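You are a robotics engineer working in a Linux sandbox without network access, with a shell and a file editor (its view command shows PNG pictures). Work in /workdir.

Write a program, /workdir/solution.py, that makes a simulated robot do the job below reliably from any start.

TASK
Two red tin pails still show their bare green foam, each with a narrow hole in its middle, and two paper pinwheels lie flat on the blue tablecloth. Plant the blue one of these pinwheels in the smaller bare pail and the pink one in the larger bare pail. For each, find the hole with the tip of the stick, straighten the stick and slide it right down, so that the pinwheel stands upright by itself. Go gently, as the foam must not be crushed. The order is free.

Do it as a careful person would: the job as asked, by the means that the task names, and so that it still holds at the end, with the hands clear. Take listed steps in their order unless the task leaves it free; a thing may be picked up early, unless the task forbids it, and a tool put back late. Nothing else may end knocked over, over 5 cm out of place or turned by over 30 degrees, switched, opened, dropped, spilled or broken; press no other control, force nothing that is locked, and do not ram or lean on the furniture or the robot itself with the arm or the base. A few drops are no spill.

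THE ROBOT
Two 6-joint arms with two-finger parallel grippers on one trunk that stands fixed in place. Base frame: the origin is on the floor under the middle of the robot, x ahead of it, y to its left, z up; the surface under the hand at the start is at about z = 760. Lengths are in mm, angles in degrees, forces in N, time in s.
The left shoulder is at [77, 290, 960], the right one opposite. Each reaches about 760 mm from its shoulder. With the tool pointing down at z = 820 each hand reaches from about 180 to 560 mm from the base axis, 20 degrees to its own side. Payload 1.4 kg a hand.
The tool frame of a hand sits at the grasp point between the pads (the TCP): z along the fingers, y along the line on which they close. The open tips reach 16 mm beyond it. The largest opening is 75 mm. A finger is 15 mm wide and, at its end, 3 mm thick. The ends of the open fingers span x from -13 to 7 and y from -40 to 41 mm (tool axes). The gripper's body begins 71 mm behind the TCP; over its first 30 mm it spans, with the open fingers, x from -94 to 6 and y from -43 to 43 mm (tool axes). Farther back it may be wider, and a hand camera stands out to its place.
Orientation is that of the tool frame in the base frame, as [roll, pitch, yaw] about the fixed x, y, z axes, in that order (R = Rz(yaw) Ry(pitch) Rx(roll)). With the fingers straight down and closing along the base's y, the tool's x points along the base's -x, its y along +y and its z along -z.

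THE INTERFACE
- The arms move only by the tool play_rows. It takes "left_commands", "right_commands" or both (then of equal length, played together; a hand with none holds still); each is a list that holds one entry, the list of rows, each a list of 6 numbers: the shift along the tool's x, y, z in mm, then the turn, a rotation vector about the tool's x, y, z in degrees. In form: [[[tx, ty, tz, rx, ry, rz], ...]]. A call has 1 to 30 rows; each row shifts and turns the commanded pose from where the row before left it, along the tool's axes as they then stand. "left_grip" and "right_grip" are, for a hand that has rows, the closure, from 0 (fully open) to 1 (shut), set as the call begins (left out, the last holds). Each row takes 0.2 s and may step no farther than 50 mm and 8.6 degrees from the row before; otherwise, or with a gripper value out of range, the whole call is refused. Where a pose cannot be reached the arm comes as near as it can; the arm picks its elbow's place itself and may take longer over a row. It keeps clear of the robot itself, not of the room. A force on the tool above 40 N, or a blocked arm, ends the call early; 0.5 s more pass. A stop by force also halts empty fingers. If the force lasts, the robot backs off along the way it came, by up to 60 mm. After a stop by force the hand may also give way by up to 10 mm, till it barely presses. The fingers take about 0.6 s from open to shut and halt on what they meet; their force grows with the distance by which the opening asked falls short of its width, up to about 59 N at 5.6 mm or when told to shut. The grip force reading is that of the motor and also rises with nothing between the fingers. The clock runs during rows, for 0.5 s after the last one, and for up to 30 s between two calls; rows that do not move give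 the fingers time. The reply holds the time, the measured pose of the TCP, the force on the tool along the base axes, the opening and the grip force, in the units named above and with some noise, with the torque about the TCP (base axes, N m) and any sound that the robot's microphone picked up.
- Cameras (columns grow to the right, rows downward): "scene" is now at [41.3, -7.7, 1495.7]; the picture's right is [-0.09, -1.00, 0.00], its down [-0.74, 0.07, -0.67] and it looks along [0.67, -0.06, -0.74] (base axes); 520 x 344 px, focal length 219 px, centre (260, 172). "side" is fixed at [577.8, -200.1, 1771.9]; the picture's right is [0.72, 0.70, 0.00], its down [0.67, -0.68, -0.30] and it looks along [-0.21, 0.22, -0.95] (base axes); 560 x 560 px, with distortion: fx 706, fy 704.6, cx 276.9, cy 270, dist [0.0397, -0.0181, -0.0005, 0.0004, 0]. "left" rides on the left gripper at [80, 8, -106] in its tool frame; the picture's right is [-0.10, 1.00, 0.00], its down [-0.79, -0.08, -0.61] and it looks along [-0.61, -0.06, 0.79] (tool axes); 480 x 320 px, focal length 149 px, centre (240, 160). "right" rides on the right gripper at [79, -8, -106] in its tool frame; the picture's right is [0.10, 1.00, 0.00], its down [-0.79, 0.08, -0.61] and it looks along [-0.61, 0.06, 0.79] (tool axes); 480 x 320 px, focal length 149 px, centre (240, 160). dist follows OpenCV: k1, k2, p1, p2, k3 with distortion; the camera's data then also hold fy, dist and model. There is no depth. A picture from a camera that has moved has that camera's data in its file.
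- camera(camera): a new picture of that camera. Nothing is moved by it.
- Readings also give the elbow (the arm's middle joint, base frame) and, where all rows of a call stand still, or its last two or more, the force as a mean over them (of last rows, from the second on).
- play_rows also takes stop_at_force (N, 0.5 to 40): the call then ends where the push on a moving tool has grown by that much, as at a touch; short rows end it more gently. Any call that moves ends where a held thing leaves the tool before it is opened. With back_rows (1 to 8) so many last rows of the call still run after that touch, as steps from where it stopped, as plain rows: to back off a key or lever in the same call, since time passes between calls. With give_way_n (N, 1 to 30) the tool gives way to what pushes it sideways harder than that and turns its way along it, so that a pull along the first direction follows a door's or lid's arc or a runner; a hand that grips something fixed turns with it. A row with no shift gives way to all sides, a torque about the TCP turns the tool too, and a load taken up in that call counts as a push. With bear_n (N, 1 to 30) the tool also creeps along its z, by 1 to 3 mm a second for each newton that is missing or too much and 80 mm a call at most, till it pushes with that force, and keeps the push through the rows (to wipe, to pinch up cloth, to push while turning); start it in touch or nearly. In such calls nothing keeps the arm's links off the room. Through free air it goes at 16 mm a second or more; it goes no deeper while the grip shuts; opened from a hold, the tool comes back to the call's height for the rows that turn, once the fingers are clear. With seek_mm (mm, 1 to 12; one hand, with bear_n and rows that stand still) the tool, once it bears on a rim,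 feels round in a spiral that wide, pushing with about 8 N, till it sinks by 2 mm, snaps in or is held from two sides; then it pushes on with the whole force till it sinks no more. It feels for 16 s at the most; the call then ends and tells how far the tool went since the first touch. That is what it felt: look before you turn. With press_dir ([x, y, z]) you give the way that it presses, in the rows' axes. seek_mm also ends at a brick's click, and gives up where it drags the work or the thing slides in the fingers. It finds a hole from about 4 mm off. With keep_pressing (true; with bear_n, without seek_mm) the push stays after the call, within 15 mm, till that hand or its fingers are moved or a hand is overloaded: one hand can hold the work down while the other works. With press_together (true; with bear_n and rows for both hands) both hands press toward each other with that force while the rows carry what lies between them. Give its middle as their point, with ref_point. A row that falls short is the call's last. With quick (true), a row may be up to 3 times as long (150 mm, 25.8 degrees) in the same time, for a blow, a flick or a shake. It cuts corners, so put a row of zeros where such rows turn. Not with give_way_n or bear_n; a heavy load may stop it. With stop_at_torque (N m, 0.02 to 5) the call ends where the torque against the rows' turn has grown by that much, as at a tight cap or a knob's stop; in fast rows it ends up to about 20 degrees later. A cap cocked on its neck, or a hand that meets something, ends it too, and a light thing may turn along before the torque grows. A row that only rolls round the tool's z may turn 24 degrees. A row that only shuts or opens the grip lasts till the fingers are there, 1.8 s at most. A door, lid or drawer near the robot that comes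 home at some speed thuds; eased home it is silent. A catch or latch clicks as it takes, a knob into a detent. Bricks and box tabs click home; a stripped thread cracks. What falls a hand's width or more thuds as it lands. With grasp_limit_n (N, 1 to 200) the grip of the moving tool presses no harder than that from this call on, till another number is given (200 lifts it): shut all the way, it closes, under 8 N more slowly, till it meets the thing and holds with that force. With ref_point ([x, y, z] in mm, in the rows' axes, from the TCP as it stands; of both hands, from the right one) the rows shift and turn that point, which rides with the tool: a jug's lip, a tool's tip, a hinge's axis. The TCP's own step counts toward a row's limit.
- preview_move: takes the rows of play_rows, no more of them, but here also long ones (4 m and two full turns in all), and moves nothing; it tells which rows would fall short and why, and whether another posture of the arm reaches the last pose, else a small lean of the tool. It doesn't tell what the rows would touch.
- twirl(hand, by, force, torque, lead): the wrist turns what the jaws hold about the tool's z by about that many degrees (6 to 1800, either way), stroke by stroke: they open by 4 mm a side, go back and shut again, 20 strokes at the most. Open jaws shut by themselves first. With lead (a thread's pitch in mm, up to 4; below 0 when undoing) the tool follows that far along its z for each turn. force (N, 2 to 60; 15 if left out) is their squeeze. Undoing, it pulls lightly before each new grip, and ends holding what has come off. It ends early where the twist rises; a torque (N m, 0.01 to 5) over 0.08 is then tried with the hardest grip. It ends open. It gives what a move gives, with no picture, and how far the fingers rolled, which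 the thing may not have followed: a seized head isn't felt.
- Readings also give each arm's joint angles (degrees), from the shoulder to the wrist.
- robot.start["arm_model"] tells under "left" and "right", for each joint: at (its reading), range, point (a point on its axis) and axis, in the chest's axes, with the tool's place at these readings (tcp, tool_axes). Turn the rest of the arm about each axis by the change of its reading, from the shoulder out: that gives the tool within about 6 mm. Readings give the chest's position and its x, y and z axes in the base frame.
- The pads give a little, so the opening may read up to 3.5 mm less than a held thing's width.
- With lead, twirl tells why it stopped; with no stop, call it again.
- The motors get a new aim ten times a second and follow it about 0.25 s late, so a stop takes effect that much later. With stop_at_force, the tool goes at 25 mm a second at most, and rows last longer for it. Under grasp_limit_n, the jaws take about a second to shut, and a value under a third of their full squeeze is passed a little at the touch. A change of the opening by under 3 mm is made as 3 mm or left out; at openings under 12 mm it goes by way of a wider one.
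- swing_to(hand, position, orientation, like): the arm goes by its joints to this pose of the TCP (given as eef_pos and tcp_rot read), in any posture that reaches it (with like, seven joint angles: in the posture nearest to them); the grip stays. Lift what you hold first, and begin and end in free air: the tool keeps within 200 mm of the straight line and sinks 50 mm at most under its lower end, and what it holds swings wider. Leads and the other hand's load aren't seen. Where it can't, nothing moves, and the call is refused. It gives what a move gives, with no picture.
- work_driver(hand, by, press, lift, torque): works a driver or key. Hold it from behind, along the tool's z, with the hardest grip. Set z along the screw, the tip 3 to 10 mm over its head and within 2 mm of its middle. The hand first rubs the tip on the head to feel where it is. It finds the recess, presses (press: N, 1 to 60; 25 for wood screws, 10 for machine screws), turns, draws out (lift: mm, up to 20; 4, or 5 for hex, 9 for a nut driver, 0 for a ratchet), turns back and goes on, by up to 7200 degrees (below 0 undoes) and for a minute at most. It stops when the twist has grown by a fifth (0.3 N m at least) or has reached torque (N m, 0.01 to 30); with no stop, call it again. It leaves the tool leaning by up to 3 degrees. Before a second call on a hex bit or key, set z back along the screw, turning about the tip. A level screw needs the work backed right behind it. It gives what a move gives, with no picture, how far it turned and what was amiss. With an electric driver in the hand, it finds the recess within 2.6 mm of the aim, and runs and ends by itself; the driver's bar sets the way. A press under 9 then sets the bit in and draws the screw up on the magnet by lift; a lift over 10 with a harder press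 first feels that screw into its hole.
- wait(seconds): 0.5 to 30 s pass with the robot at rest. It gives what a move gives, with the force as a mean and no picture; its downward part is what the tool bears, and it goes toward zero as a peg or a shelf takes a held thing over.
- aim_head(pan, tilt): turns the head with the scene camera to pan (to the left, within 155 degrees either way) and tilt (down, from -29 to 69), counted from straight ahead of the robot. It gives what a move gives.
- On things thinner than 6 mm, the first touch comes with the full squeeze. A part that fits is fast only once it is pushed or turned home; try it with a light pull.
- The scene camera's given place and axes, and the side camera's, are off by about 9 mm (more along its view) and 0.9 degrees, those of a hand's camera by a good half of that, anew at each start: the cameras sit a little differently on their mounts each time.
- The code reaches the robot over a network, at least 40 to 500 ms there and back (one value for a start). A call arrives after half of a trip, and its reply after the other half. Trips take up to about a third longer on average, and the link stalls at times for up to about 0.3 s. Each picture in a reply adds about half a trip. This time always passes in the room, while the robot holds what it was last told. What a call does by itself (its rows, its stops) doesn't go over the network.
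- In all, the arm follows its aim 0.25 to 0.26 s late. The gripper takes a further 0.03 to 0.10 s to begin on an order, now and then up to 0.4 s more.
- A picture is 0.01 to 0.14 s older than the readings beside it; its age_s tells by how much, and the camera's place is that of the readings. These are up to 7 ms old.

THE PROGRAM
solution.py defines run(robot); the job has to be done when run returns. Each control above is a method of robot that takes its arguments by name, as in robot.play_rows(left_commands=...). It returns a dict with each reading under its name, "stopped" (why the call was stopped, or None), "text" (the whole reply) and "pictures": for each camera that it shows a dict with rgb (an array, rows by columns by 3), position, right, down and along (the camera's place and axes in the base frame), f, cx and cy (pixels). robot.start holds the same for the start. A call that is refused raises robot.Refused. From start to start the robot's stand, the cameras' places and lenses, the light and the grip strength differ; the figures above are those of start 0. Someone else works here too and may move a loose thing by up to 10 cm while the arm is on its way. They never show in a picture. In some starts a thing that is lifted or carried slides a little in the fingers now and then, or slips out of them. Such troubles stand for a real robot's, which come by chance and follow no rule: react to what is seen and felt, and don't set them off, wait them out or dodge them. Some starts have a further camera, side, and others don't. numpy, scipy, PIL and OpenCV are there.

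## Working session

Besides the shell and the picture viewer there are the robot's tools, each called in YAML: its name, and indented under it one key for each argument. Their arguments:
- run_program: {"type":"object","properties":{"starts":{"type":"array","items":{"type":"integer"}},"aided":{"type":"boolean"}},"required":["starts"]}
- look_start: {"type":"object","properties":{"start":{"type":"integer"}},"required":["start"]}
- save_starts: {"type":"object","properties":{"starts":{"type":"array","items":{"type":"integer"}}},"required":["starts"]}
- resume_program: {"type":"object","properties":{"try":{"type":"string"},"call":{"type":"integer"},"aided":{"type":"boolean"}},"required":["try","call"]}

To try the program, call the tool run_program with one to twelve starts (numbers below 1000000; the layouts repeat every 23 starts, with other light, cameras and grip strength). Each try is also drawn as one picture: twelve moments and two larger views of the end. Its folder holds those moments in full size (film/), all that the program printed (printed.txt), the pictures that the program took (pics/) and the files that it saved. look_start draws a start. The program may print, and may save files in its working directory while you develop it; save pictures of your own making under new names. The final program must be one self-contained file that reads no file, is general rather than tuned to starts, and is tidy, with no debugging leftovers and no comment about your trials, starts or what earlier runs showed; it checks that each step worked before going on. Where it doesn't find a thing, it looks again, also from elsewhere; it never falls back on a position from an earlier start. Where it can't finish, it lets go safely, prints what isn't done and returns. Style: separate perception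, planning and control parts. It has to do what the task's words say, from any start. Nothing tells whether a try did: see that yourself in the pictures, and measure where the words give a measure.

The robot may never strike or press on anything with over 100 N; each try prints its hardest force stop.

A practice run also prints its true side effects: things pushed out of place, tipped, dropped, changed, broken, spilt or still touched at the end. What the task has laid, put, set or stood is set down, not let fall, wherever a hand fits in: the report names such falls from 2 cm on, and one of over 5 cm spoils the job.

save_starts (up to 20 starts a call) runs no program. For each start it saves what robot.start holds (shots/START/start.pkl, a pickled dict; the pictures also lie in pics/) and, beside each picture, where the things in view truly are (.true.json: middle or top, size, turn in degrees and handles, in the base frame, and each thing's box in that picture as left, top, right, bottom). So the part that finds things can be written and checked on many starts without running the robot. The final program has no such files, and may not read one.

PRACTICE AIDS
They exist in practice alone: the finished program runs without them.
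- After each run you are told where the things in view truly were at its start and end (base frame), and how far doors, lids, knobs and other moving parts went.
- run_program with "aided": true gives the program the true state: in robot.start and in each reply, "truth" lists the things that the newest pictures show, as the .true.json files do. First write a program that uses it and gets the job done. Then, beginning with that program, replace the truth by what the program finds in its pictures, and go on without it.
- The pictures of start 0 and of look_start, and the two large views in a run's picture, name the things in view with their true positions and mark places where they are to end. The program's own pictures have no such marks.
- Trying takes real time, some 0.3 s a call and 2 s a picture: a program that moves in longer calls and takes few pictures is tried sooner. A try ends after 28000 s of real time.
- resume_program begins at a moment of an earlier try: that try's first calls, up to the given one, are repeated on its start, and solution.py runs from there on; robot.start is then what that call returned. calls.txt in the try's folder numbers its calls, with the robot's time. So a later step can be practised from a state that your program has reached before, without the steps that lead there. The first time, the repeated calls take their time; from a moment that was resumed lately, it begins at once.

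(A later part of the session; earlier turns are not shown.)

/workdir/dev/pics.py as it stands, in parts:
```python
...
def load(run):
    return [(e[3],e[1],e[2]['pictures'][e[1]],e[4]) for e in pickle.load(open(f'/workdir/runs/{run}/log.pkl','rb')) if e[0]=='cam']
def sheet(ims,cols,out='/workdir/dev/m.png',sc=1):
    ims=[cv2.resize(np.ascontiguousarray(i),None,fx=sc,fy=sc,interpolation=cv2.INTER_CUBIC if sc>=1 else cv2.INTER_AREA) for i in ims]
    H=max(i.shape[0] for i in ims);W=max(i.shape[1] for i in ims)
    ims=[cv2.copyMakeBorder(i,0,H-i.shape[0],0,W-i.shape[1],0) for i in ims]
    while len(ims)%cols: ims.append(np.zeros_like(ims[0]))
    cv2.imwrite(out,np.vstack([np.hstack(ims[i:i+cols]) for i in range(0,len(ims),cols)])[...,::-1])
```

```bash
cd /workdir; ls -la . src dev runs; cat src/p0_common.py; cat src/p2a_chain.py
```

```text
.:
total 40
drwxr-xr-x  8 agent agent 4096 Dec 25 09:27 .
drwxr-xr-x 22 root  root  4096 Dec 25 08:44 ..
drwxr-xr-x  2 agent agent 4096 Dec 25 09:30 dev
drwxr-xr-x  2 agent agent 4096 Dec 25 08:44 pics
drwxr-xr-x 14 agent agent 4096 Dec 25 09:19 runs
drwxr-xr-x 25 agent agent 4096 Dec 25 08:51 shots
-rw-r--r--  1 agent agent 7033 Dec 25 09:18 solution.py
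drwxr-xr-x  2 agent agent 4096 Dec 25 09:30 src
drwxr-xr-x  3 agent agent 4096 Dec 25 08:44 start0

dev:
total 2572
drwxr-xr-x 2 agent agent    4096 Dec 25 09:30 .
drwxr-xr-x 8 agent agent    4096 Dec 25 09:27 ..
-rw-r--r-- 1 agent agent    1003 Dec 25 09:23 a1.py
-rw-r--r-- 1 agent agent    3430 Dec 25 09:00 base.py
-rw-r--r-- 1 agent agent    1410 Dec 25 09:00 e2.py
-rw-r--r-- 1 agent agent     588 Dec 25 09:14 e3.py
-rw-r--r-- 1 agent agent    3603 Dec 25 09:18 e4.py
-rw-r--r-- 1 agent agent    1542 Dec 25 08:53 kin.py
-rw-r--r-- 1 agent agent     758 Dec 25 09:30 lib.py
-rw-r--r-- 1 agent agent 1729098 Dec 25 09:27 m.png
-rw-r--r-- 1 agent agent  830686 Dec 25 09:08 m2.png
-rw-r--r-- 1 agent agent     354 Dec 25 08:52 mont.py
-rw-r--r-- 1 agent agent     670 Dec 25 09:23 pics.py
-rw-r--r-- 1 agent agent     658 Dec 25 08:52 summ.py
-rw-r--r-- 1 agent agent    1174 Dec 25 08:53 t1.py
-rw-r--r-- 1 agent agent     608 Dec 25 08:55 t2.py
-rw-r--r-- 1 agent agent     972 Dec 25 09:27 t3.py
-rw-r--r-- 1 agent agent     467 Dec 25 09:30 t4.py
-rw-r--r-- 1 agent agent     737 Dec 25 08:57 view.py

runs:
total 56
drwxr-xr-x 14 agent agent 4096 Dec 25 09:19 .
drwxr-xr-x  8 agent agent 4096 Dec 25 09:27 ..
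drwxr-xr-x  4 agent agent 4096 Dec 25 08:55 003_start0
drwxr-xr-x  4 agent agent 4096 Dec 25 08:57 004_start0
drwxr-xr-x  4 agent agent 4096 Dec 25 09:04 005_start0
drwxr-xr-x  4 agent agent 4096 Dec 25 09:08 006_start0
drwxr-xr-x  4 agent agent 4096 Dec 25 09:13 007_start0
drwxr-xr-x  4 agent agent 4096 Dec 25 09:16 008_start0
drwxr-xr-x  4 agent agent 4096 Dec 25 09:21 009_start1
drwxr-xr-x  4 agent agent 4096 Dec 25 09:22 009_start2
drwxr-xr-x  4 agent agent 4096 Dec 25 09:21 009_start3
drwxr-xr-x  4 agent agent 4096 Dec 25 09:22 009_start4
drwxr-xr-x  4 agent agent 4096 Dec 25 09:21 009_start5
drwxr-xr-x  4 agent agent 4096 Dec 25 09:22 009_start6

src:
total 32
drwxr-xr-x 2 agent agent  4096 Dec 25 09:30 .
drwxr-xr-x 8 agent agent  4096 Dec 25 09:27 ..
-rw-r--r-- 1 agent agent  3779 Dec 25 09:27 p0_common.py
-rw-r--r-- 1 agent agent 15920 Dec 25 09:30 p1_perception.py
-rw-r--r-- 1 agent agent  3768 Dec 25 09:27 p2a_chain.py
"""Plant two paper pinwheels in the foam of two tin pails.

For each pinwheel: find it with the head camera, pick it up by the stick, carry it upright to its
pail, steer the tip into the hole while the cameras of both hands watch, slide it down and let go.
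The arms' readings are only roughly true, so all fine work is measured against the foam itself.

Parts: shared geometry, perception, planning, control.  Lengths are in mm, angles in radians.
"""
from dataclasses import dataclass, field
from itertools import product

import cv2
import numpy as np
from scipy import ndimage
from scipy.optimize import least_squares
from scipy.spatial.transform import Rotation

# ======================================================================================
# Shared geometry and the sizes of the things
# ======================================================================================

UP = np.array([0.0, 0.0, 1.0])
DEG = np.pi / 180
TABLE = 760.0           # height of the tablecloth
STICK_RADIUS = 4.0
HOLE_RADIUS = 4.5
HUB_INSET = 15.0        # from the stick's top end to the hub
VANE_OFFSET = 26.0      # from the stick's axis to the middle of the vanes
LYING_SLOPE = 10.2 * DEG  # of the stick of a pinwheel that lies on its vanes


@dataclass(frozen=True)
class PailKind:
    name: str
    foam_radius: float
    foam_height: float
    rim_radius: float
    rim_height: float
    foot_radius: float
    hole_depth: float


@dataclass(frozen=True)
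class PinwheelKind:
    name: str
    length: float
    vane_radius: float
    pail: PailKind


SMALL = PailKind("smaller pail", 66.0, 95.0, 81.0, 126.0, 58.0, 70.0)
LARGE = PailKind("larger pail", 89.5, 112.0, 107.0, 143.0, 76.0, 87.0)
PINK = PinwheelKind("pink pinwheel", 310.0, 130.0, LARGE)
BLUE = PinwheelKind("blue pinwheel", 290.0, 115.0, SMALL)


@dataclass
class Stick:
    """A pinwheel's pose: its tip, the way from the tip to the hub, and the way the vanes face."""
    kind: PinwheelKind
    tip: np.ndarray
    axis: np.ndarray
    facing: np.ndarray

    def at(self, along):
        return self.tip + np.multiply.outer(along, self.axis)

    def moved(self, shift, turn):
        return Stick(self.kind, turn @ self.tip + shift, turn @ self.axis, turn @ self.facing)


@dataclass
class Pose:
    p: np.ndarray
    R: np.ndarray

    def shifted(self, by):
        return Pose(self.p + by, self.R)

    def turned(self, rotvec, about):
        turn = rotation(rotvec)
        return Pose(about + turn @ (self.p - about), turn @ self.R)

    def error_to(self, other):
        return np.r_[other.p - self.p, rotvec_of(other.R @ self.R.T)]

    def plus(self, twist):
        return Pose(self.p + twist[:3], rotation(twist[3:]) @ self.R)


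def norm(v):
    return np.linalg.norm(v, axis=-1)


def dot(a, b):
    return np.sum(a * b, axis=-1)


def unit(v):
    v = np.asarray(v, float)
    return v / np.maximum(norm(v), 1e-12)[..., None]


def across(v, axis):
    """The part of v at right angles to a unit axis."""
    return v - dot(v, axis)[..., None] * axis


def heading(azimuth):
    return np.stack([np.cos(azimuth), np.sin(azimuth), np.zeros_like(azimuth)], axis=-1)


def rotation(rotvec):
    return Rotation.from_rotvec(rotvec).as_matrix()


def rotvec_of(R):
    return Rotation.from_matrix(R).as_rotvec()


def apply(R, v):
    return np.einsum("...ij,...j->...i", R, v)


def frame(z, x):
    """Axes with the given z, and x as near to the given one as can be."""
    z = unit(z)
    x = unit(across(np.asarray(x, float), z))
    return np.stack([x, np.cross(z, x), z], axis=-1)


def angle_about(axis, a, b):
    return np.arctan2(dot(axis, np.cross(a, b)), dot(a, b) - dot(a, axis) * dot(b, axis))


def angle_between(a, b):
    return np.arccos(np.clip(dot(unit(a), unit(b)), -1, 1))


# ======================================================================================
# Planning
# ======================================================================================

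class Chain:
    """Kinematics of one arm: a yaw joint, three pitch joints and two crossing wrist joints."""

    def __init__(self, start, side):
        model = start["arm_model"][side]
        chest, origin = np.array(start["chest axes"]), np.array(start["chest position"])
        self.moving = [i for i, (low, high) in enumerate(model["range"]) if high > low]
        self.home = np.array(model["at"])[self.moving] * DEG
        self.limits = np.array(model["range"])[self.moving] * DEG
        self.points = origin + np.array(model["point"])[self.moving] @ chest
        self.axes = unit(np.array(model["axis"])[self.moving] @ chest)
        tool = np.array(model["tool_axes"]) @ chest
        self.tool = Pose(origin + np.array(model["tcp"]) @ chest, frame(tool[2], tool[0]))
        camera = start["pictures"][side]
        self.lens = (np.array(camera["position"]) - self.tool.p) @ self.tool.R
        self.lens_axes = self.tool.R.T @ frame(camera["along"], camera["right"])

    def forward(self, q):
        """Tool position and axes, and the joints' points and axes, for rows of joint angles."""
        q = np.atleast_2d(q)
        R, t = np.tile(np.eye(3), (len(q), 1, 1)), np.zeros((len(q), 3))
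        points, axes = [], []
        for point, axis, angle in zip(self.points, self.axes, (q - self.home).T):
            points.append(t + R @ point)
            axes.append(R @ axis)
            R = R @ rotation(np.outer(angle, axis))
            t = points[-1] - R @ point
        return t + R @ self.tool.p, R @ self.tool.R, np.stack(points, 1), np.stack(axes, 1)

    def jacobian(self, q):
        p, _, points, axes = (v[0] for v in self.forward(q))
        return np.vstack([np.cross(axes, p - points).T, axes.T])

    def inverse(self, p, R):
        """Joint angles for rows of tool poses, and their least room to a joint's limit."""
        p, R = np.reshape(p, (-1, 3)), np.reshape(R, (-1, 3, 3))
        base, shoulder, elbow, wrist, p5, p6 = self.points
        yaw, pitch, _, _, a5, a6 = self.axes
        cross = p6 + a6 * dot(p5 - p6, a6)
        turn = R @ self.tool.R.T
        aim = p + turn @ (cross - self.tool.p)
        t1 = angle_about(yaw, cross - base, aim - base)
        back = rotation(np.outer(-t1, yaw))
        aim, turn = base + apply(back, aim - base), back @ turn
        bend = angle_about(a5, pitch, a6)
        t5 = np.sign(bend) * angle_between(pitch, turn @ a6) - bend
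        e5 = rotation(np.outer(t5, a5))
        t234 = angle_about(pitch, e5 @ a6, turn @ a6)
        e234 = rotation(np.outer(t234, pitch))
        t6 = angle_about(a6, a5, apply((e234 @ e5).transpose(0, 2, 1), turn @ a5))
        upper, fore = elbow - shoulder, wrist - elbow
        span = aim - e234 @ (cross - wrist) - shoulder
        cosine = (dot(span, span) - upper @ upper - fore @ fore) / (2 * norm(upper) * norm(fore))
        bend = angle_about(pitch, upper, fore)
        t3 = np.sign(bend) * np.arccos(np.clip(cosine, -1, 1)) - bend
        t2 = angle_about(pitch, upper + rotation(np.outer(t3, pitch)) @ fore, span)
        q = self.home + np.stack([t1, t2, t3, t234 - t2 - t3, t5, t6], axis=1)
        q = (q + np.pi) % (2 * np.pi) - np.pi
        room = np.minimum(q - self.limits[:, 0], self.limits[:, 1] - q).min(axis=1)
        straight = np.arccos(np.clip(cosine, -1, 1)) - 15 * DEG
        return q, np.minimum(room, straight)

    def solve(self, poses):
        return self.inverse([pose.p for pose in poses], [pose.R for pose in poses])

    def poses(self, q):
        return [Pose(p, R) for p, R in zip(*self.forward(q)[:2])]
```

```bash
cd /workdir; cat src/p1_perception.py
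```

```text
# ======================================================================================
# Perception
# ======================================================================================

class View:
    """One picture with its camera's place and axes (columns: right, down, along)."""

    def __init__(self, rgb, p, R, focal, centre):
        self.rgb, self.p, self.R, self.focal, self.centre = rgb, p, R, focal, centre
        self.size = np.array(rgb.shape[1::-1])

    @classmethod
    def of(cls, picture):
        return cls(np.asarray(picture["rgb"], np.float32), np.array(picture["position"], float),
                   frame(picture["along"], picture["right"]), float(picture["f"]),
                   np.array([picture["cx"], picture["cy"]]) - 0.5)

    def placed(self, p, R):
        return View(self.rgb, p, R, self.focal, self.centre)

    def depth(self, points):
        return (points - self.p) @ self.R[:, 2]

    def project(self, points):
        local = (points - self.p) @ self.R
        return self.centre + self.focal * local[..., :2] / np.maximum(local[..., 2:], 1.0)

    def rays(self, pixels):
        flat = (np.asarray(pixels, float) - self.centre) / self.focal
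        return np.concatenate([flat, np.ones_like(flat[..., :1])], axis=-1) @ self.R.T

    def on_level(self, pixels, height):
        rays = self.rays(pixels)
        return self.p + rays * (height - self.p[2]) / np.minimum(rays[..., 2:], -0.02)

    def shows(self, pixels, margin=0.0):
        return np.all((pixels >= margin) & (pixels <= self.size - 1 - margin), axis=-1)

    def beyond_circle(self, pixels, centre, radius):
        """By how many pixels each pixel lies outside the picture of a level circle."""
        steps = np.array([[0, 0], [0.1, 0], [0, 0.1]])[:, None]
        reach = norm(self.on_level(pixels + steps, centre[2]) - centre)
        return 0.1 * (reach[0] - radius) / (np.hypot(*(reach[1:] - reach[0])) + 1e-9)


def blur(image, sigma):
    return cv2.GaussianBlur(image, (0, 0), sigma)


def sample(image, pixels, order=1):
    if image.ndim == 3:
        return np.stack([sample(image[..., c], pixels, order) for c in range(3)], axis=-1)
    return ndimage.map_coordinates(image, [pixels[..., 1], pixels[..., 0]], order=order,
                                   mode="nearest")


def peak(values, positions):
    """Where each row of values is greatest, to a fraction of the step between positions."""
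    i = np.clip(values.argmax(axis=1), 1, values.shape[1] - 2)
    a, b, c = (values[np.arange(len(values)), i + k] for k in (-1, 0, 1))
    shift = np.clip(0.5 * (a - c) / np.minimum(a - 2 * b + c, -1e-9), -1, 1)
    return positions[i] + shift * (positions[1] - positions[0])


def is_red(rgb):
    return (rgb[..., 0] > 1.4 * rgb[..., 1] + 1) & (rgb[..., 0] > 1.4 * rgb[..., 2])


def is_cloth(rgb):
    return (rgb[..., 2] > 2.2 * rgb[..., 0]) & (rgb[..., 2] > 1.15 * rgb[..., 1])


# ---------------------------------------------------------------------------- pails

@dataclass
class Foam:
    """A foam's mouth as one view shows it; the view is turned so that the foam lies level."""
    view: View
    mouth: np.ndarray
    hole_seen: bool
    misfit: float


def foam_outlines(view):
    """For each green patch, the points of its edge where it borders on the red of a pail."""
    smooth = blur(view.rgb, 1.0)
    red, green, blue = np.moveaxis(smooth, 2, 0)
    mask = green - np.maximum(red, blue) > 0.1 * green + 1.5
    labels, _ = ndimage.label(ndimage.binary_opening(mask, iterations=2))
    contrast = blur(view.rgb[..., 1] - 0.3 * view.rgb[..., 0], 0.6)
    steps = np.arange(-3, 3.6, 0.25)
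    outlines = []
    for label in np.flatnonzero(np.bincount(labels.ravel()) > 120):
        if label == 0:
            continue
        patch = ndimage.binary_fill_holes(labels == label).astype(np.uint8)
        contours, _ = cv2.findContours(patch, cv2.RETR_EXTERNAL, cv2.CHAIN_APPROX_NONE)
        edge = max(contours, key=len)[:, 0].astype(float)
        soft = blur(patch.astype(np.float32), 2.5)
        out = -unit(np.stack([sample(slope, edge) for slope in np.gradient(soft)[::-1]], axis=1))
        keep = view.shows(edge, 3) & is_red(sample(smooth, edge + 3.5 * out))
        if keep.sum() < 25:
            continue
        edge, out = edge[keep], out[keep]
        profile = sample(contrast, edge[:, None] + steps[:, None] * out[:, None], order=3)
        outlines.append(edge + peak(-np.gradient(profile, axis=1), steps)[:, None] * out)
    return outlines


def fit_foam(view, kind, outline, hole=None, lean_doubt=5 * DEG, height_doubt=20.0):
    """Fit the foam's round top, part hidden by the pail's rim, to its outline and its hole."""
    height = TABLE + kind.foam_height
    weight = np.sqrt(min(1.0, 40 / len(outline))) / 0.25

    def unpack(x):
        return view.placed(view.p, rotation([x[3], x[4], 0]) @ view.R), x[:3]

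    def outline_misfit(x):
        level, mouth = unpack(x)
        rim = mouth + [x[5], x[6], kind.rim_height - kind.foam_height - 2]
        return np.maximum(level.beyond_circle(outline, mouth, kind.foam_radius),
                          level.beyond_circle(outline, rim, kind.rim_radius - 4))

    def misfit(x):
        level, mouth = unpack(x)
        edge = outline_misfit(x)
        parts = [weight * edge / (1 + (edge / 0.7) ** 2) ** 0.25,
                 [(x[2] - height) / height_doubt], x[3:5] / lean_doubt, x[5:] / 3]
        if hole is not None:
            parts.append((level.project(mouth) - hole) / 0.1)
        return np.concatenate(parts)

    middle = view.on_level(outline.mean(axis=0), height)
    toward = unit(across(view.p - middle, UP))
    fits = [least_squares(misfit, np.r_[middle + shift * kind.foam_radius * toward, np.zeros(4)],
                          x_scale=[1, 1, 1, 0.01, 0.01, 1, 1], max_nfev=40) for shift in (0, 0.7)]
    best = min(fits, key=lambda fit: fit.cost).x
    return Foam(*unpack(best), hole is not None, np.percentile(np.abs(outline_misfit(best)), 75))


def find_hole(foam):
    """The middle of the dark spot in the foam, if enough of it is in sight."""
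    view = foam.view
    expected = view.project(foam.mouth)
    scale = view.focal / view.depth(foam.mouth)
    reach = int(1.6 * HOLE_RADIUS * scale + 3)
    search = reach + int(8 * scale)
    grid = np.moveaxis(np.mgrid[-search:search + 1, -search:search + 1], 0, -1)[..., ::-1]
    pixels = grid + np.round(expected)
    inside = view.shows(pixels)
    if inside.mean() < 0.3:
        return None
    rgb = sample(view.rgb, pixels)
    soft = blur(rgb, 0.8)
    level = np.median(soft[inside], axis=0)
    pale = soft[..., 0] + soft[..., 2] > 1.35 * (level[0] + level[2]) + 6
    valid = inside & ~ndimage.binary_dilation(pale, iterations=2)
    dark = np.where(valid, blur(rgb[..., 1], max(0.8, 1.5 * scale)), np.inf)
    darkest = pixels[np.unravel_index(dark.argmin(), dark.shape)]
    near = valid & (norm(pixels - darkest) <= reach)
    if near.sum() < 20:
        return None
    points, green = pixels[near], rgb[near][:, 1] / max(level[1], 1.0)

    def cover(x, where):
        centre = view.on_level(x[:2], foam.mouth[2])
        return 0.5 - 0.5 * np.tanh(view.beyond_circle(where, centre, HOLE_RADIUS) / x[2])

    def misfit(x):
        return (x[4] + (points - darkest) @ x[5:]) * (1 - x[3] * cover(x, points)) - green

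    fit = least_squares(misfit, np.r_[darkest + 0.05, 1.2, 0.8, 1, 0, 0], max_nfev=30,
                        bounds=([-np.inf] * 2 + [0.5, 0] + [-np.inf] * 3,
                                [np.inf] * 2 + [2.5, 1.2] + [np.inf] * 3)).x
    whole = cover(fit, pixels.reshape(-1, 2)).sum()
    if fit[3] < 0.45 or cover(fit, points).sum() < 0.55 * whole:
        return None
    return fit[:2]


def survey_pails(view):
    """The mouth of each bare pail in a picture from afar."""
    found = {}
    for outline, kind in product(foam_outlines(view), (SMALL, LARGE)):
        if view.rays(outline.mean(axis=0))[2] > -0.3:
            continue
        foam = fit_foam(view, kind, outline, lean_doubt=0.1 * DEG, height_doubt=1.0)
        off_level = abs(foam.mouth[2] - TABLE - kind.foam_height)
        if foam.misfit < 1.2 and off_level < 12 and len(outline) > 50:
            if kind not in found or foam.misfit < found[kind].misfit:
                found[kind] = foam
    return {kind: foam.mouth for kind, foam in found.items()}


def locate_foam(view, kind, expected, within=140.0):
    """The foam of the pail near an expected place, seen from close by."""
    def distance(outline):
        return angle_between(view.rays(outline.mean(axis=0)), expected - view.p)

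    for outline in sorted(foam_outlines(view), key=distance)[:2]:
        if view.rays(outline.mean(axis=0))[2] > -0.1:
            continue
        foam = fit_foam(view, kind, outline)
        hole = find_hole(foam)
        if hole is not None:
            exact = fit_foam(view, kind, outline, hole)
            if exact.misfit < foam.misfit + 0.3:
                foam = exact
        if foam.misfit < 1.0 and norm(foam.mouth - expected) < within:
            return foam
    return None


# ---------------------------------------------------------------------------- sticks

@dataclass
class Trace:
    """A stick in a picture: two pixels on its axis, the first at its visible lower end."""
    ends: np.ndarray
    tip_seen: bool
    cover: float        # share of the expected length that stands out clearly
    thickness: float    # apparent, as a share of the expected

    def plane(self, view):
        return unit(np.cross(*view.rays(self.ends)))


def trace_stick(view, stick, length, doubt):
    """Find the lowest part of a stick within some mm of where it is expected."""
    stations = np.arange(-doubt - 12, length, 1.0)
    points = stick.at(stations)
    pixels = view.project(points)
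    keep = (view.depth(points) > 30) & view.shows(pixels, 0.5)
    if keep.sum() < 25 or norm(pixels[keep][-1] - pixels[keep][0]) < 15:
        return None
    stations, points, pixels = stations[keep], points[keep], pixels[keep]
    origin, way = pixels[0], unit(pixels[-1] - pixels[0])
    side = np.array([-way[1], way[0]])
    rows = np.arange(0, norm(pixels[-1] - origin))
    scale = np.interp(rows, norm(pixels - origin), view.focal / view.depth(points))
    half = STICK_RADIUS * scale * np.hypot(1, (origin - view.centre) @ side / view.focal)
    expected = np.interp(rows, norm(pixels - origin), stations) > 0
    white = blur(view.rgb.min(axis=2), 0.5)

    def brightness(offsets, order=1, at=rows):
        return sample(white, origin + at[:, None, None] * way + offsets[..., None] * side, order)

    def ridge(offsets):
        w = half[:, None]
        inner = sum(brightness(offsets + k * w) for k in (-0.45, 0, 0.45)) / 3
        outer = np.maximum(brightness(offsets - w - 2), brightness(offsets + w + 2))
        return (inner - outer) / (inner + 8)

    offsets = np.arange(-doubt * scale.max() - 2, doubt * scale.max() + 2, 0.5)
    votes = np.clip(ridge(np.tile(offsets, (len(rows), 1))), 0, 0.45)
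    share = rows / rows[-1]
    slopes = np.arange(-1, 1.001, 1 / len(rows)) * min(0.35 * rows[-1], 1.5 * offsets[-1])
    best = (0.0, None)
    for slope in slopes:
        columns = np.arange(len(offsets)) + np.round(2 * slope * (share - 0.5))[:, None]
        score = np.take_along_axis(votes, np.clip(columns, 0, len(offsets) - 1).astype(int), 1)
        score = score.sum(axis=0)
        if score.max() > best[0]:
            best = (score.max(), offsets[score.argmax()] + slope * (share - 0.5))
    if best[1] is None:
        return None

    line, steps = best[1], np.arange(-2.5, 2.6, 0.25)
    for _ in range(2):
        strength = ridge(line[:, None])[:, 0]
        first = int(np.cumsum((np.clip(strength, 0, 0.4) - 0.17)[::-1])[::-1].argmax())
        good = (strength > 0.3) & (rows > first + half + 2)
        if good.sum() < 10:
            return None
        edges = [sign * half + peak(-sign * np.gradient(brightness(
            (line + sign * half)[:, None] + steps, order=3), axis=1), steps) for sign in (-1, 1)]
        middle = line + (edges[0] + edges[1]) / 2
        fit = least_squares(lambda x: (x[0] + x[1] * share - middle)[good],
                            [line[0], line[-1] - line[0]], loss="cauchy", f_scale=0.2).x
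        line = fit[0] + fit[1] * share

    along = first + np.arange(-3, 3.1, 0.25)
    lateral = (fit[0] + fit[1] * along / rows[-1])[:, None] + np.array([-0.3, 0, 0.3]) * half[first]
    start = peak(np.gradient(brightness(lateral, 3, along).mean(axis=1))[None], along)[0]
    ends = np.array([origin + row * way + (fit[0] + fit[1] * row / rows[-1]) * side
                     for row in (start, rows[good][-1])])
    tip_seen = bool(first >= 2 and view.shows(ends[0], 2.5))
    thickness = np.median(((edges[1] - edges[0]) / (2 * half))[good])
    return Trace(ends, tip_seen, good.sum() / max(expected.sum(), 1), thickness)


def stick_at_rest(view, kind, ends, slope=LYING_SLOPE):
    """The stick with its tip on the cloth and a given slope that a line in a picture shows."""
    tip = view.on_level(ends[0], TABLE + STICK_RADIUS)
    far = view.on_level(ends[1], tip[2])
    for _ in range(6):
        far = view.on_level(ends[1], tip[2] + np.tan(slope) * norm((far - tip)[:2]))
    axis = unit(far - tip)
    return Stick(kind, tip, axis, unit(across(-UP, axis)))


def vane_score(view, smooth, stick, white):
    """The share of the paper round a supposed hub that has the pinwheel's colour."""
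    sideways = np.cross(stick.axis, stick.facing)
    angles = np.r_[-140:141:20] * DEG
    ring = np.outer(np.cos(angles), stick.axis) + np.outer(np.sin(angles), sideways)
    hub = stick.at(stick.kind.length - HUB_INSET) + 0.6 * VANE_OFFSET * stick.facing
    pixels = view.project(hub + np.concatenate([24 * ring, 42 * ring]))
    red, green, blue = (sample(smooth, pixels) / white).T
    if stick.kind is PINK:
        paper = (red > 1.1 * green) & (red > 1.05 * blue) & (red < 2.4 * green)
    else:
        paper = (blue > 1.08 * red) & (blue < 2.6 * red) & (green > red)
    return np.mean(paper & (green > 0.15) & view.shows(pixels))


def survey_pinwheels(view):
    """Each loose pinwheel in a picture from afar: a thin white line on the cloth, with vanes."""
    white = view.rgb.min(axis=2)
    width = 2 * int(10 * view.focal / (view.p[2] - TABLE)) + 1
    ground = cv2.morphologyEx(white, cv2.MORPH_OPEN, np.ones((max(width, 5),) * 2))
    thin = (white - ground > 0.5 * white) & (white - ground > 0.25 * np.percentile(white, 90))
    smooth = blur(view.rgb, 0.8)
    lines = cv2.HoughLinesP(thin.astype(np.uint8), 1, DEG, 12, minLineLength=14, maxLineGap=2)
    found = {}
    for line in [] if lines is None else lines.reshape(-1, 2, 2).astype(float):
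        way = unit(line[1] - line[0])
        on_line = line[0] + np.outer(np.linspace(0, 1, 12), line[1] - line[0])
        beside = sample(smooth, on_line + np.outer([-4, 4], [-way[1], way[0]])[:, None])
        if view.rays(line)[:, 2].max() > -0.3 or np.mean(is_cloth(beside) | is_red(beside)) < 0.5:
            continue
        tint = unit(np.median(sample(view.rgb, on_line), axis=0)) * 400
        for kind, ends in product((PINK, BLUE), (line, line[::-1])):
            rough = stick_at_rest(view, kind, ends)
            trace = trace_stick(view, Stick(kind, rough.at(-60.0), rough.axis, rough.facing),
                                length=200, doubt=10)
            if trace is None:
                continue
            stick = stick_at_rest(view, kind, trace.ends)
            score = max(vane_score(view, smooth, stick.moved(-hidden * stick.axis, np.eye(3)), tint)
                        - 0.002 * hidden for hidden in (0, 20, 40))
            score += 0.3 * trace.cover
            if score > max(0.8, found.get(kind, (0,))[0]):
                found[kind] = (score, stick)
    return {kind: stick for kind, (_, stick) in found.items()}
```

```bash
cd /workdir; cat dev/base.py dev/e4.py dev/lib.py dev/pics.py dev/t4.py dev/view.py
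```

```text
import numpy as np, pickle, cv2
from scipy.spatial.transform import Rotation as Rot
from scipy.optimize import least_squares
np.set_printoptions(precision=2,suppress=True,linewidth=170)
UP=np.array([0,0,1.])
def unit(v): v=np.asarray(v,float); return v/np.linalg.norm(v)
def rv(v): return Rot.from_rotvec(v).as_matrix()
def lg(R): return Rot.from_matrix(R).as_rotvec()
def frame(z,x):
    z=unit(z); x=np.array(x,float); x=unit(x-z*(x@z))
    return np.c_[x,np.cross(z,x),z]
def rpy(R): return Rot.from_matrix(R).as_euler('xyz',degrees=True).tolist()
class Chain:
    def __init__(s,start,side):
        m=start['arm_model'][side]
        s.at=np.array(m['at']); s.range=np.array(m['range']); s.point=np.array(m['point']); s.axis=np.array(m['axis'])
        s.tcp=np.array(m['tcp']); s.R=Rot.from_matrix(np.array(m['tool_axes']).T).as_matrix()
        s.o=np.array(start['chest position']); s.idx=[i for i in range(7) if s.range[i,1]>s.range[i,0]]
    def fk(s,q):
        R=np.eye(3); t=np.zeros(3); P=[];A=[]
        for i in s.idx:
            P.append(R@s.point[i]+t+s.o); A.append(R@unit(s.axis[i]))
            Ri=rv(unit(s.axis[i])*np.radians(q[i]-s.at[i]))
            t=t+R@(s.point[i]-Ri@s.point[i]); R=R@Ri
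        return R@s.tcp+t+s.o,R@s.R,np.array(P),np.array(A)
    def jac(s,q):
        p,R,P,A=s.fk(q)
        return np.vstack([np.cross(A,p-P).T,A.T])
class Arm:
    def __init__(s,robot,side,log):
        s.robot=robot; s.side=side; s.chain=Chain(robot.start,side); s.log=log; s.read(robot.start); s.cp,s.cR=s.p.copy(),s.R.copy()
    def read(s,r):
        s.r=r; s.p=np.array(r[s.side+'_eef_pos']); s.R=Rot.from_euler('xyz',r[s.side+'_tcp_rot'],degrees=True).as_matrix()
        s.q=np.array(r[s.side+'_joint angles']); s.f=np.array(r[s.side+'_force']); s.open=r[s.side+'_opening']
    def lag(s):
        return np.degrees(np.linalg.solve(s.chain.jac(s.q),np.r_[s.cp-s.p,lg(s.cR@s.R.T)]))
    def note(s,tag):
        s.log.append((tag,s.side,s.cp.copy(),s.cR.copy(),s.r))
        print(f"{tag:8s} t{s.r['clock']:6.1f} p{s.p} e{s.cp-s.p} lag{s.lag()} f{s.f} o{s.open} {s.r['stopped'] or ''}")
    def swing(s,p,R,tag='swing'):
        s.read(s.robot.swing_to(hand=s.side,position=list(map(float,p)),orientation=rpy(R))); s.cp,s.cR=np.array(p,float),R; s.note(tag)
    def move(s,p,R=None,step=15,turn=5,tag='move',grip=None,hold=0,**kw):
        p=np.array(p,float); R=s.cR if R is None else R
        w=lg(R@s.cR.T); n=max(1,int(np.ceil(max(np.linalg.norm(p-s.cp)/step,np.degrees(np.linalg.norm(w))/turn))))
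        poses=[(s.cp+(p-s.cp)*k/n,rv(w*k/n)@s.cR) for k in range(1,n+1)]+[(p,R)]*hold
        if grip is not None: kw[s.side+'_grip']=grip
        while poses:
            rows=[]
            for pp,RR in poses[:30]:
                rows.append(np.r_[s.cR.T@(pp-s.cp),np.degrees(lg(s.cR.T@RR))].tolist()); s.cp,s.cR=pp,RR
            poses=poses[30:]
            s.read(s.robot.play_rows(**{s.side+'_commands':[rows]},**kw))
            if s.r['stopped']: print(s.r['text']); break
        s.note(tag)
def thing(r,name):
    for t in r['truth']:
        if t['name']==name: return t
def snap(robot,log,*cams):
    for c in cams:
        r=robot.camera(camera=c); log.append(('cam',c,r))
        print('   cam',c,[(t['name'][:10],t['centre'],t['yaw'],t['tilt']) for t in r.get('truth',[]) if t['name'].endswith('pinwheel') and t['name'] in('small blue pinwheel','medium pink pinwheel')])
    return r
KNOWN={}
def upd(r):
    for t in r.get('truth',[]):
        n=t['name']
        if n=='floral foam block': n+=' big' if t['size'][0]>150 else ' small'
        KNOWN[n]=t
def stick(n,v):
    t,w=KNOWN[n],KNOWN[v]; c=np.array(t['centre']); ax=np.array(w['axis'])
    u=unit(np.array(w['pivot'])-11*ax-c); return c-u*t['size'][2]/2,u
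def run(robot):
    log=[]; L=Arm(robot,'left',log); R=Arm(robot,'right',log); upd(robot.start)
    D=frame([0,0,-1],[-1,0,0]); park={L:[250,430,1010],R:[250,-430,1010]}
    def note(s,tag):
        upd(s.r); s.log.append((tag,s.side,s.cp.copy(),s.cR.copy(),s.r))
        cur=[(KNOWN[n]['centre'],KNOWN[n]['tilt']) for n in('medium pink pinwheel','small blue pinwheel','floral foam block big','floral foam block small') if n in KNOWN]
        print(f"{tag:7s} t{s.r['clock']:.0f} p{s.p} o{s.open}",str(cur).replace('.0','').replace(' ',''),s.r['stopped'] or '')
    Arm.note=note
    def shot(tag,*cams):
        for c in cams:
            r=robot.camera(camera=c); upd(r); log.append(('cam',c,r,tag,dict(KNOWN)))
    try:
        L.swing(park[L],D); R.swing(park[R],D); robot.aim_head(pan=0,tilt=55); shot('survey','scene')
        for A,O,n,v,f,roll,yaw,az in((L,R,'medium pink pinwheel','left medium pinwheel vanes','floral foam block big',14,-15,250),(R,L,'small blue pinwheel','right small pinwheel vanes','floral foam block small',0,30,135)):
            p=np.radians(28)
            def grasp():
                tip,u=stick(n,v); nn=rv(u*np.radians(-roll))@unit(UP-u*(u@UP)); z=-nn*np.cos(p)-u*np.sin(p); return tip+100*u,frame(z,-u),u
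            g,G,u=grasp(); z=G[:,2]
            A.swing(g-z*170,G,'hover'); shot('h1',A.side)
            g,G,u=grasp(); z=G[:,2]
            A.move(g-z*140+[-50,0,0],G,tag='h2'); shot('h2',A.side)
            g,G,u=grasp(); z=G[:,2]
            A.move(g-z*50,G,grip=0.45,tag='near'); shot('near',A.side)
            g,G,u=grasp(); z=G[:,2]
            A.move(g-[0,0,2],G,step=8,tag='at'); shot('at',A.side)
            A.move(A.cp,grip=1,hold=5,tag='shut'); shot('shut',A.side)
            away=np.array([-20,55,0]) if A is L else np.zeros(3)
            A.move(g+away*0.6+[0,0,35],step=8,tag='lift'); A.move(g+away+[0,0,150],step=12,tag='lift'); shot('lift',A.side)
            a=np.radians(yaw); V=frame([np.cos(a)*np.cos(p),np.sin(a)*np.cos(p),-np.sin(p)],-UP)
            mid=g+away+[0,0,250]
            A.move(mid,V,tag='turn'); shot('turn',A.side,'scene')
            if A.open>4:
                h=np.array(KNOWN[f]['centre']); h[2]=KNOWN[f]['foot_top_z'][1]
                A.move(h+[0,0,175],V,tag='over'); shot('over',A.side)
                b=np.radians(az); e=np.array([np.cos(b),np.sin(b),0]); Ro=frame(-e*0.5-UP,e)
                try: O.swing(h+e*250+UP*170-Ro@[80,8,-106],Ro,'obs')
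                except robot.Refused as ex: print(ex)
                shot('over',O.side)
                for hh in (25,10):
                    tip,u=stick(n,v); h=np.array(KNOWN[f]['centre']); h[2]=KNOWN[f]['foot_top_z'][1]
                    A.move(A.cp+h+UP*hh-tip,V,tag='hov',step=5); shot('hov%d'%hh,A.side,O.side)
                O.swing(park[O],D,'park')
                A.move(h+[0,0,175],V,tag='over'); A.move(mid,V,tag='back'); A.move(g+away+[0,0,150],G,tag='back')
                A.move(g+away*0.6+[0,0,35],tag='back'); A.move(g,step=6,tag='back')
            A.move(A.cp,grip=0.4,hold=4,tag='open'); A.move(A.cp-A.cR[:,2]*100,tag='up'); A.swing(park[A],D,'park'); shot('survey','scene')
    except robot.Refused as ex: print(ex)
    finally:
        pickle.dump(log,open('log.pkl','wb'))
        print('\n'*1500)
import pickle,sys,time,glob
sys.path.insert(0,'/workdir/dev')
from pics import *
for _f in sorted(glob.glob('/workdir/src/p[0-2]*.py')): exec(compile(open(_f).read(),_f,'exec'))
np.set_printoptions(precision=2,suppress=True,linewidth=170)
NAMES={PINK:('medium pink pinwheel','left medium pinwheel vanes','floral foam block big'),BLUE:('small blue pinwheel','right small pinwheel vanes','floral foam block small')}
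def true_stick(K,kind):
    n,v,_=NAMES[kind]; c=np.array(K[n]['centre']); ax=np.array(K[v]['axis']); u=unit(np.array(K[v]['pivot'])-11*ax-c); u=unit(across(u,unit(ax)))
    return Stick(kind,c-u*kind.length/2,u,ax)
def true_mouth(K,kind):
    t=K.get(NAMES[kind][2])
    return None if t is None else np.r_[t['centre'][:2],t['foot_top_z'][1]]
import pickle,sys,cv2,numpy as np
def load(run):
    return [(e[3],e[1],e[2]['pictures'][e[1]],e[4]) for e in pickle.load(open(f'/workdir/runs/{run}/log.pkl','rb')) if e[0]=='cam']
def sheet(ims,cols,out='/workdir/dev/m.png',sc=1):
    ims=[cv2.resize(np.ascontiguousarray(i),None,fx=sc,fy=sc,interpolation=cv2.INTER_CUBIC if sc>=1 else cv2.INTER_AREA) for i in ims]
    H=max(i.shape[0] for i in ims);W=max(i.shape[1] for i in ims)
    ims=[cv2.copyMakeBorder(i,0,H-i.shape[0],0,W-i.shape[1],0) for i in ims]
    while len(ims)%cols: ims.append(np.zeros_like(ims[0]))
    cv2.imwrite(out,np.vstack([np.hstack(ims[i:i+cols]) for i in range(0,len(ims),cols)])[...,::-1])
from lib import *
for s in range(1,7):
    for t,c,p,K in load(f'009_start{s}'):
        if t=='survey':
            v=View.of(p); t0=time.time(); P=survey_pails(v); t1=time.time(); S=survey_pinwheels(v); t2=time.time()
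            print(s,f'{t1-t0:.1f} {t2-t1:.1f}',[P.get(k.pail,np.zeros(3)).round() for k in(PINK,BLUE)],[((S[k].tip-true_stick(K,k).tip).round(),round(angle_between(S[k].axis,true_stick(K,k).axis)/DEG,1)) if k in S else None for k in (PINK,BLUE)])
import sys, cv2, numpy as np
# view.py out scale cols file[:x0,y0,x1,y1] ...
out,sc,cols=sys.argv[1],float(sys.argv[2]),int(sys.argv[3]); ims=[]
for a in sys.argv[4:]:
    f,_,c=a.partition(':'); im=cv2.imread(f)
    if c: x0,y0,x1,y1=map(int,c.split(',')); im=im[y0:y1,x0:x1]
    im=cv2.resize(im,None,fx=sc,fy=sc,interpolation=cv2.INTER_CUBIC if sc>=1 else cv2.INTER_AREA)
    cv2.putText(im,f.split('/')[-1][:-4],(3,12),0,0.4,(0,255,255),1); ims.append(im)
H=max(i.shape[0] for i in ims);W=max(i.shape[1] for i in ims)
ims=[cv2.copyMakeBorder(i,0,H-i.shape[0],0,W-i.shape[1],0) for i in ims]
while len(ims)%cols: ims.append(np.zeros_like(ims[0]))
cv2.imwrite(out,np.vstack([np.hstack(ims[i:i+cols]) for i in range(0,len(ims),cols)]))
```

```bash
cd /workdir; python3 - <<'E'
import sys; sys.path.insert(0,'dev')
from pics import *
L=load('009_start3')
print([(t,c) for t,c,p,K in L])
sheet([p['rgb'] for t,c,p,K in L if c!='scene'][:24],4,sc=0.8)
E
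cat shots/0/pics/000_scene.true.json | python3 -c "
import json,sys
for t in json.load(sys.stdin): print(t)" | cut -c1-330
```

```text
[('survey', 'scene'), ('h1', 'left'), ('h2', 'left'), ('near', 'left'), ('at', 'left'), ('shut', 'left'), ('lift', 'left'), ('turn', 'left'), ('turn', 'scene'), ('over', 'left'), ('over', 'right'), ('hov25', 'left'), ('hov25', 'right'), ('hov10', 'left'), ('hov10', 'right'), ('survey', 'scene'), ('h1', 'right'), ('h2', 'right'), ('near', 'right'), ('at', 'right'), ('shut', 'right'), ('lift', 'right'), ('turn', 'right'), ('turn', 'scene'), ('over', 'right'), ('over', 'left'), ('hov25', 'right'), ('hov25', 'left'), ('hov10', 'right'), ('hov10', 'left'), ('survey', 'scene')]
time_s
things
```

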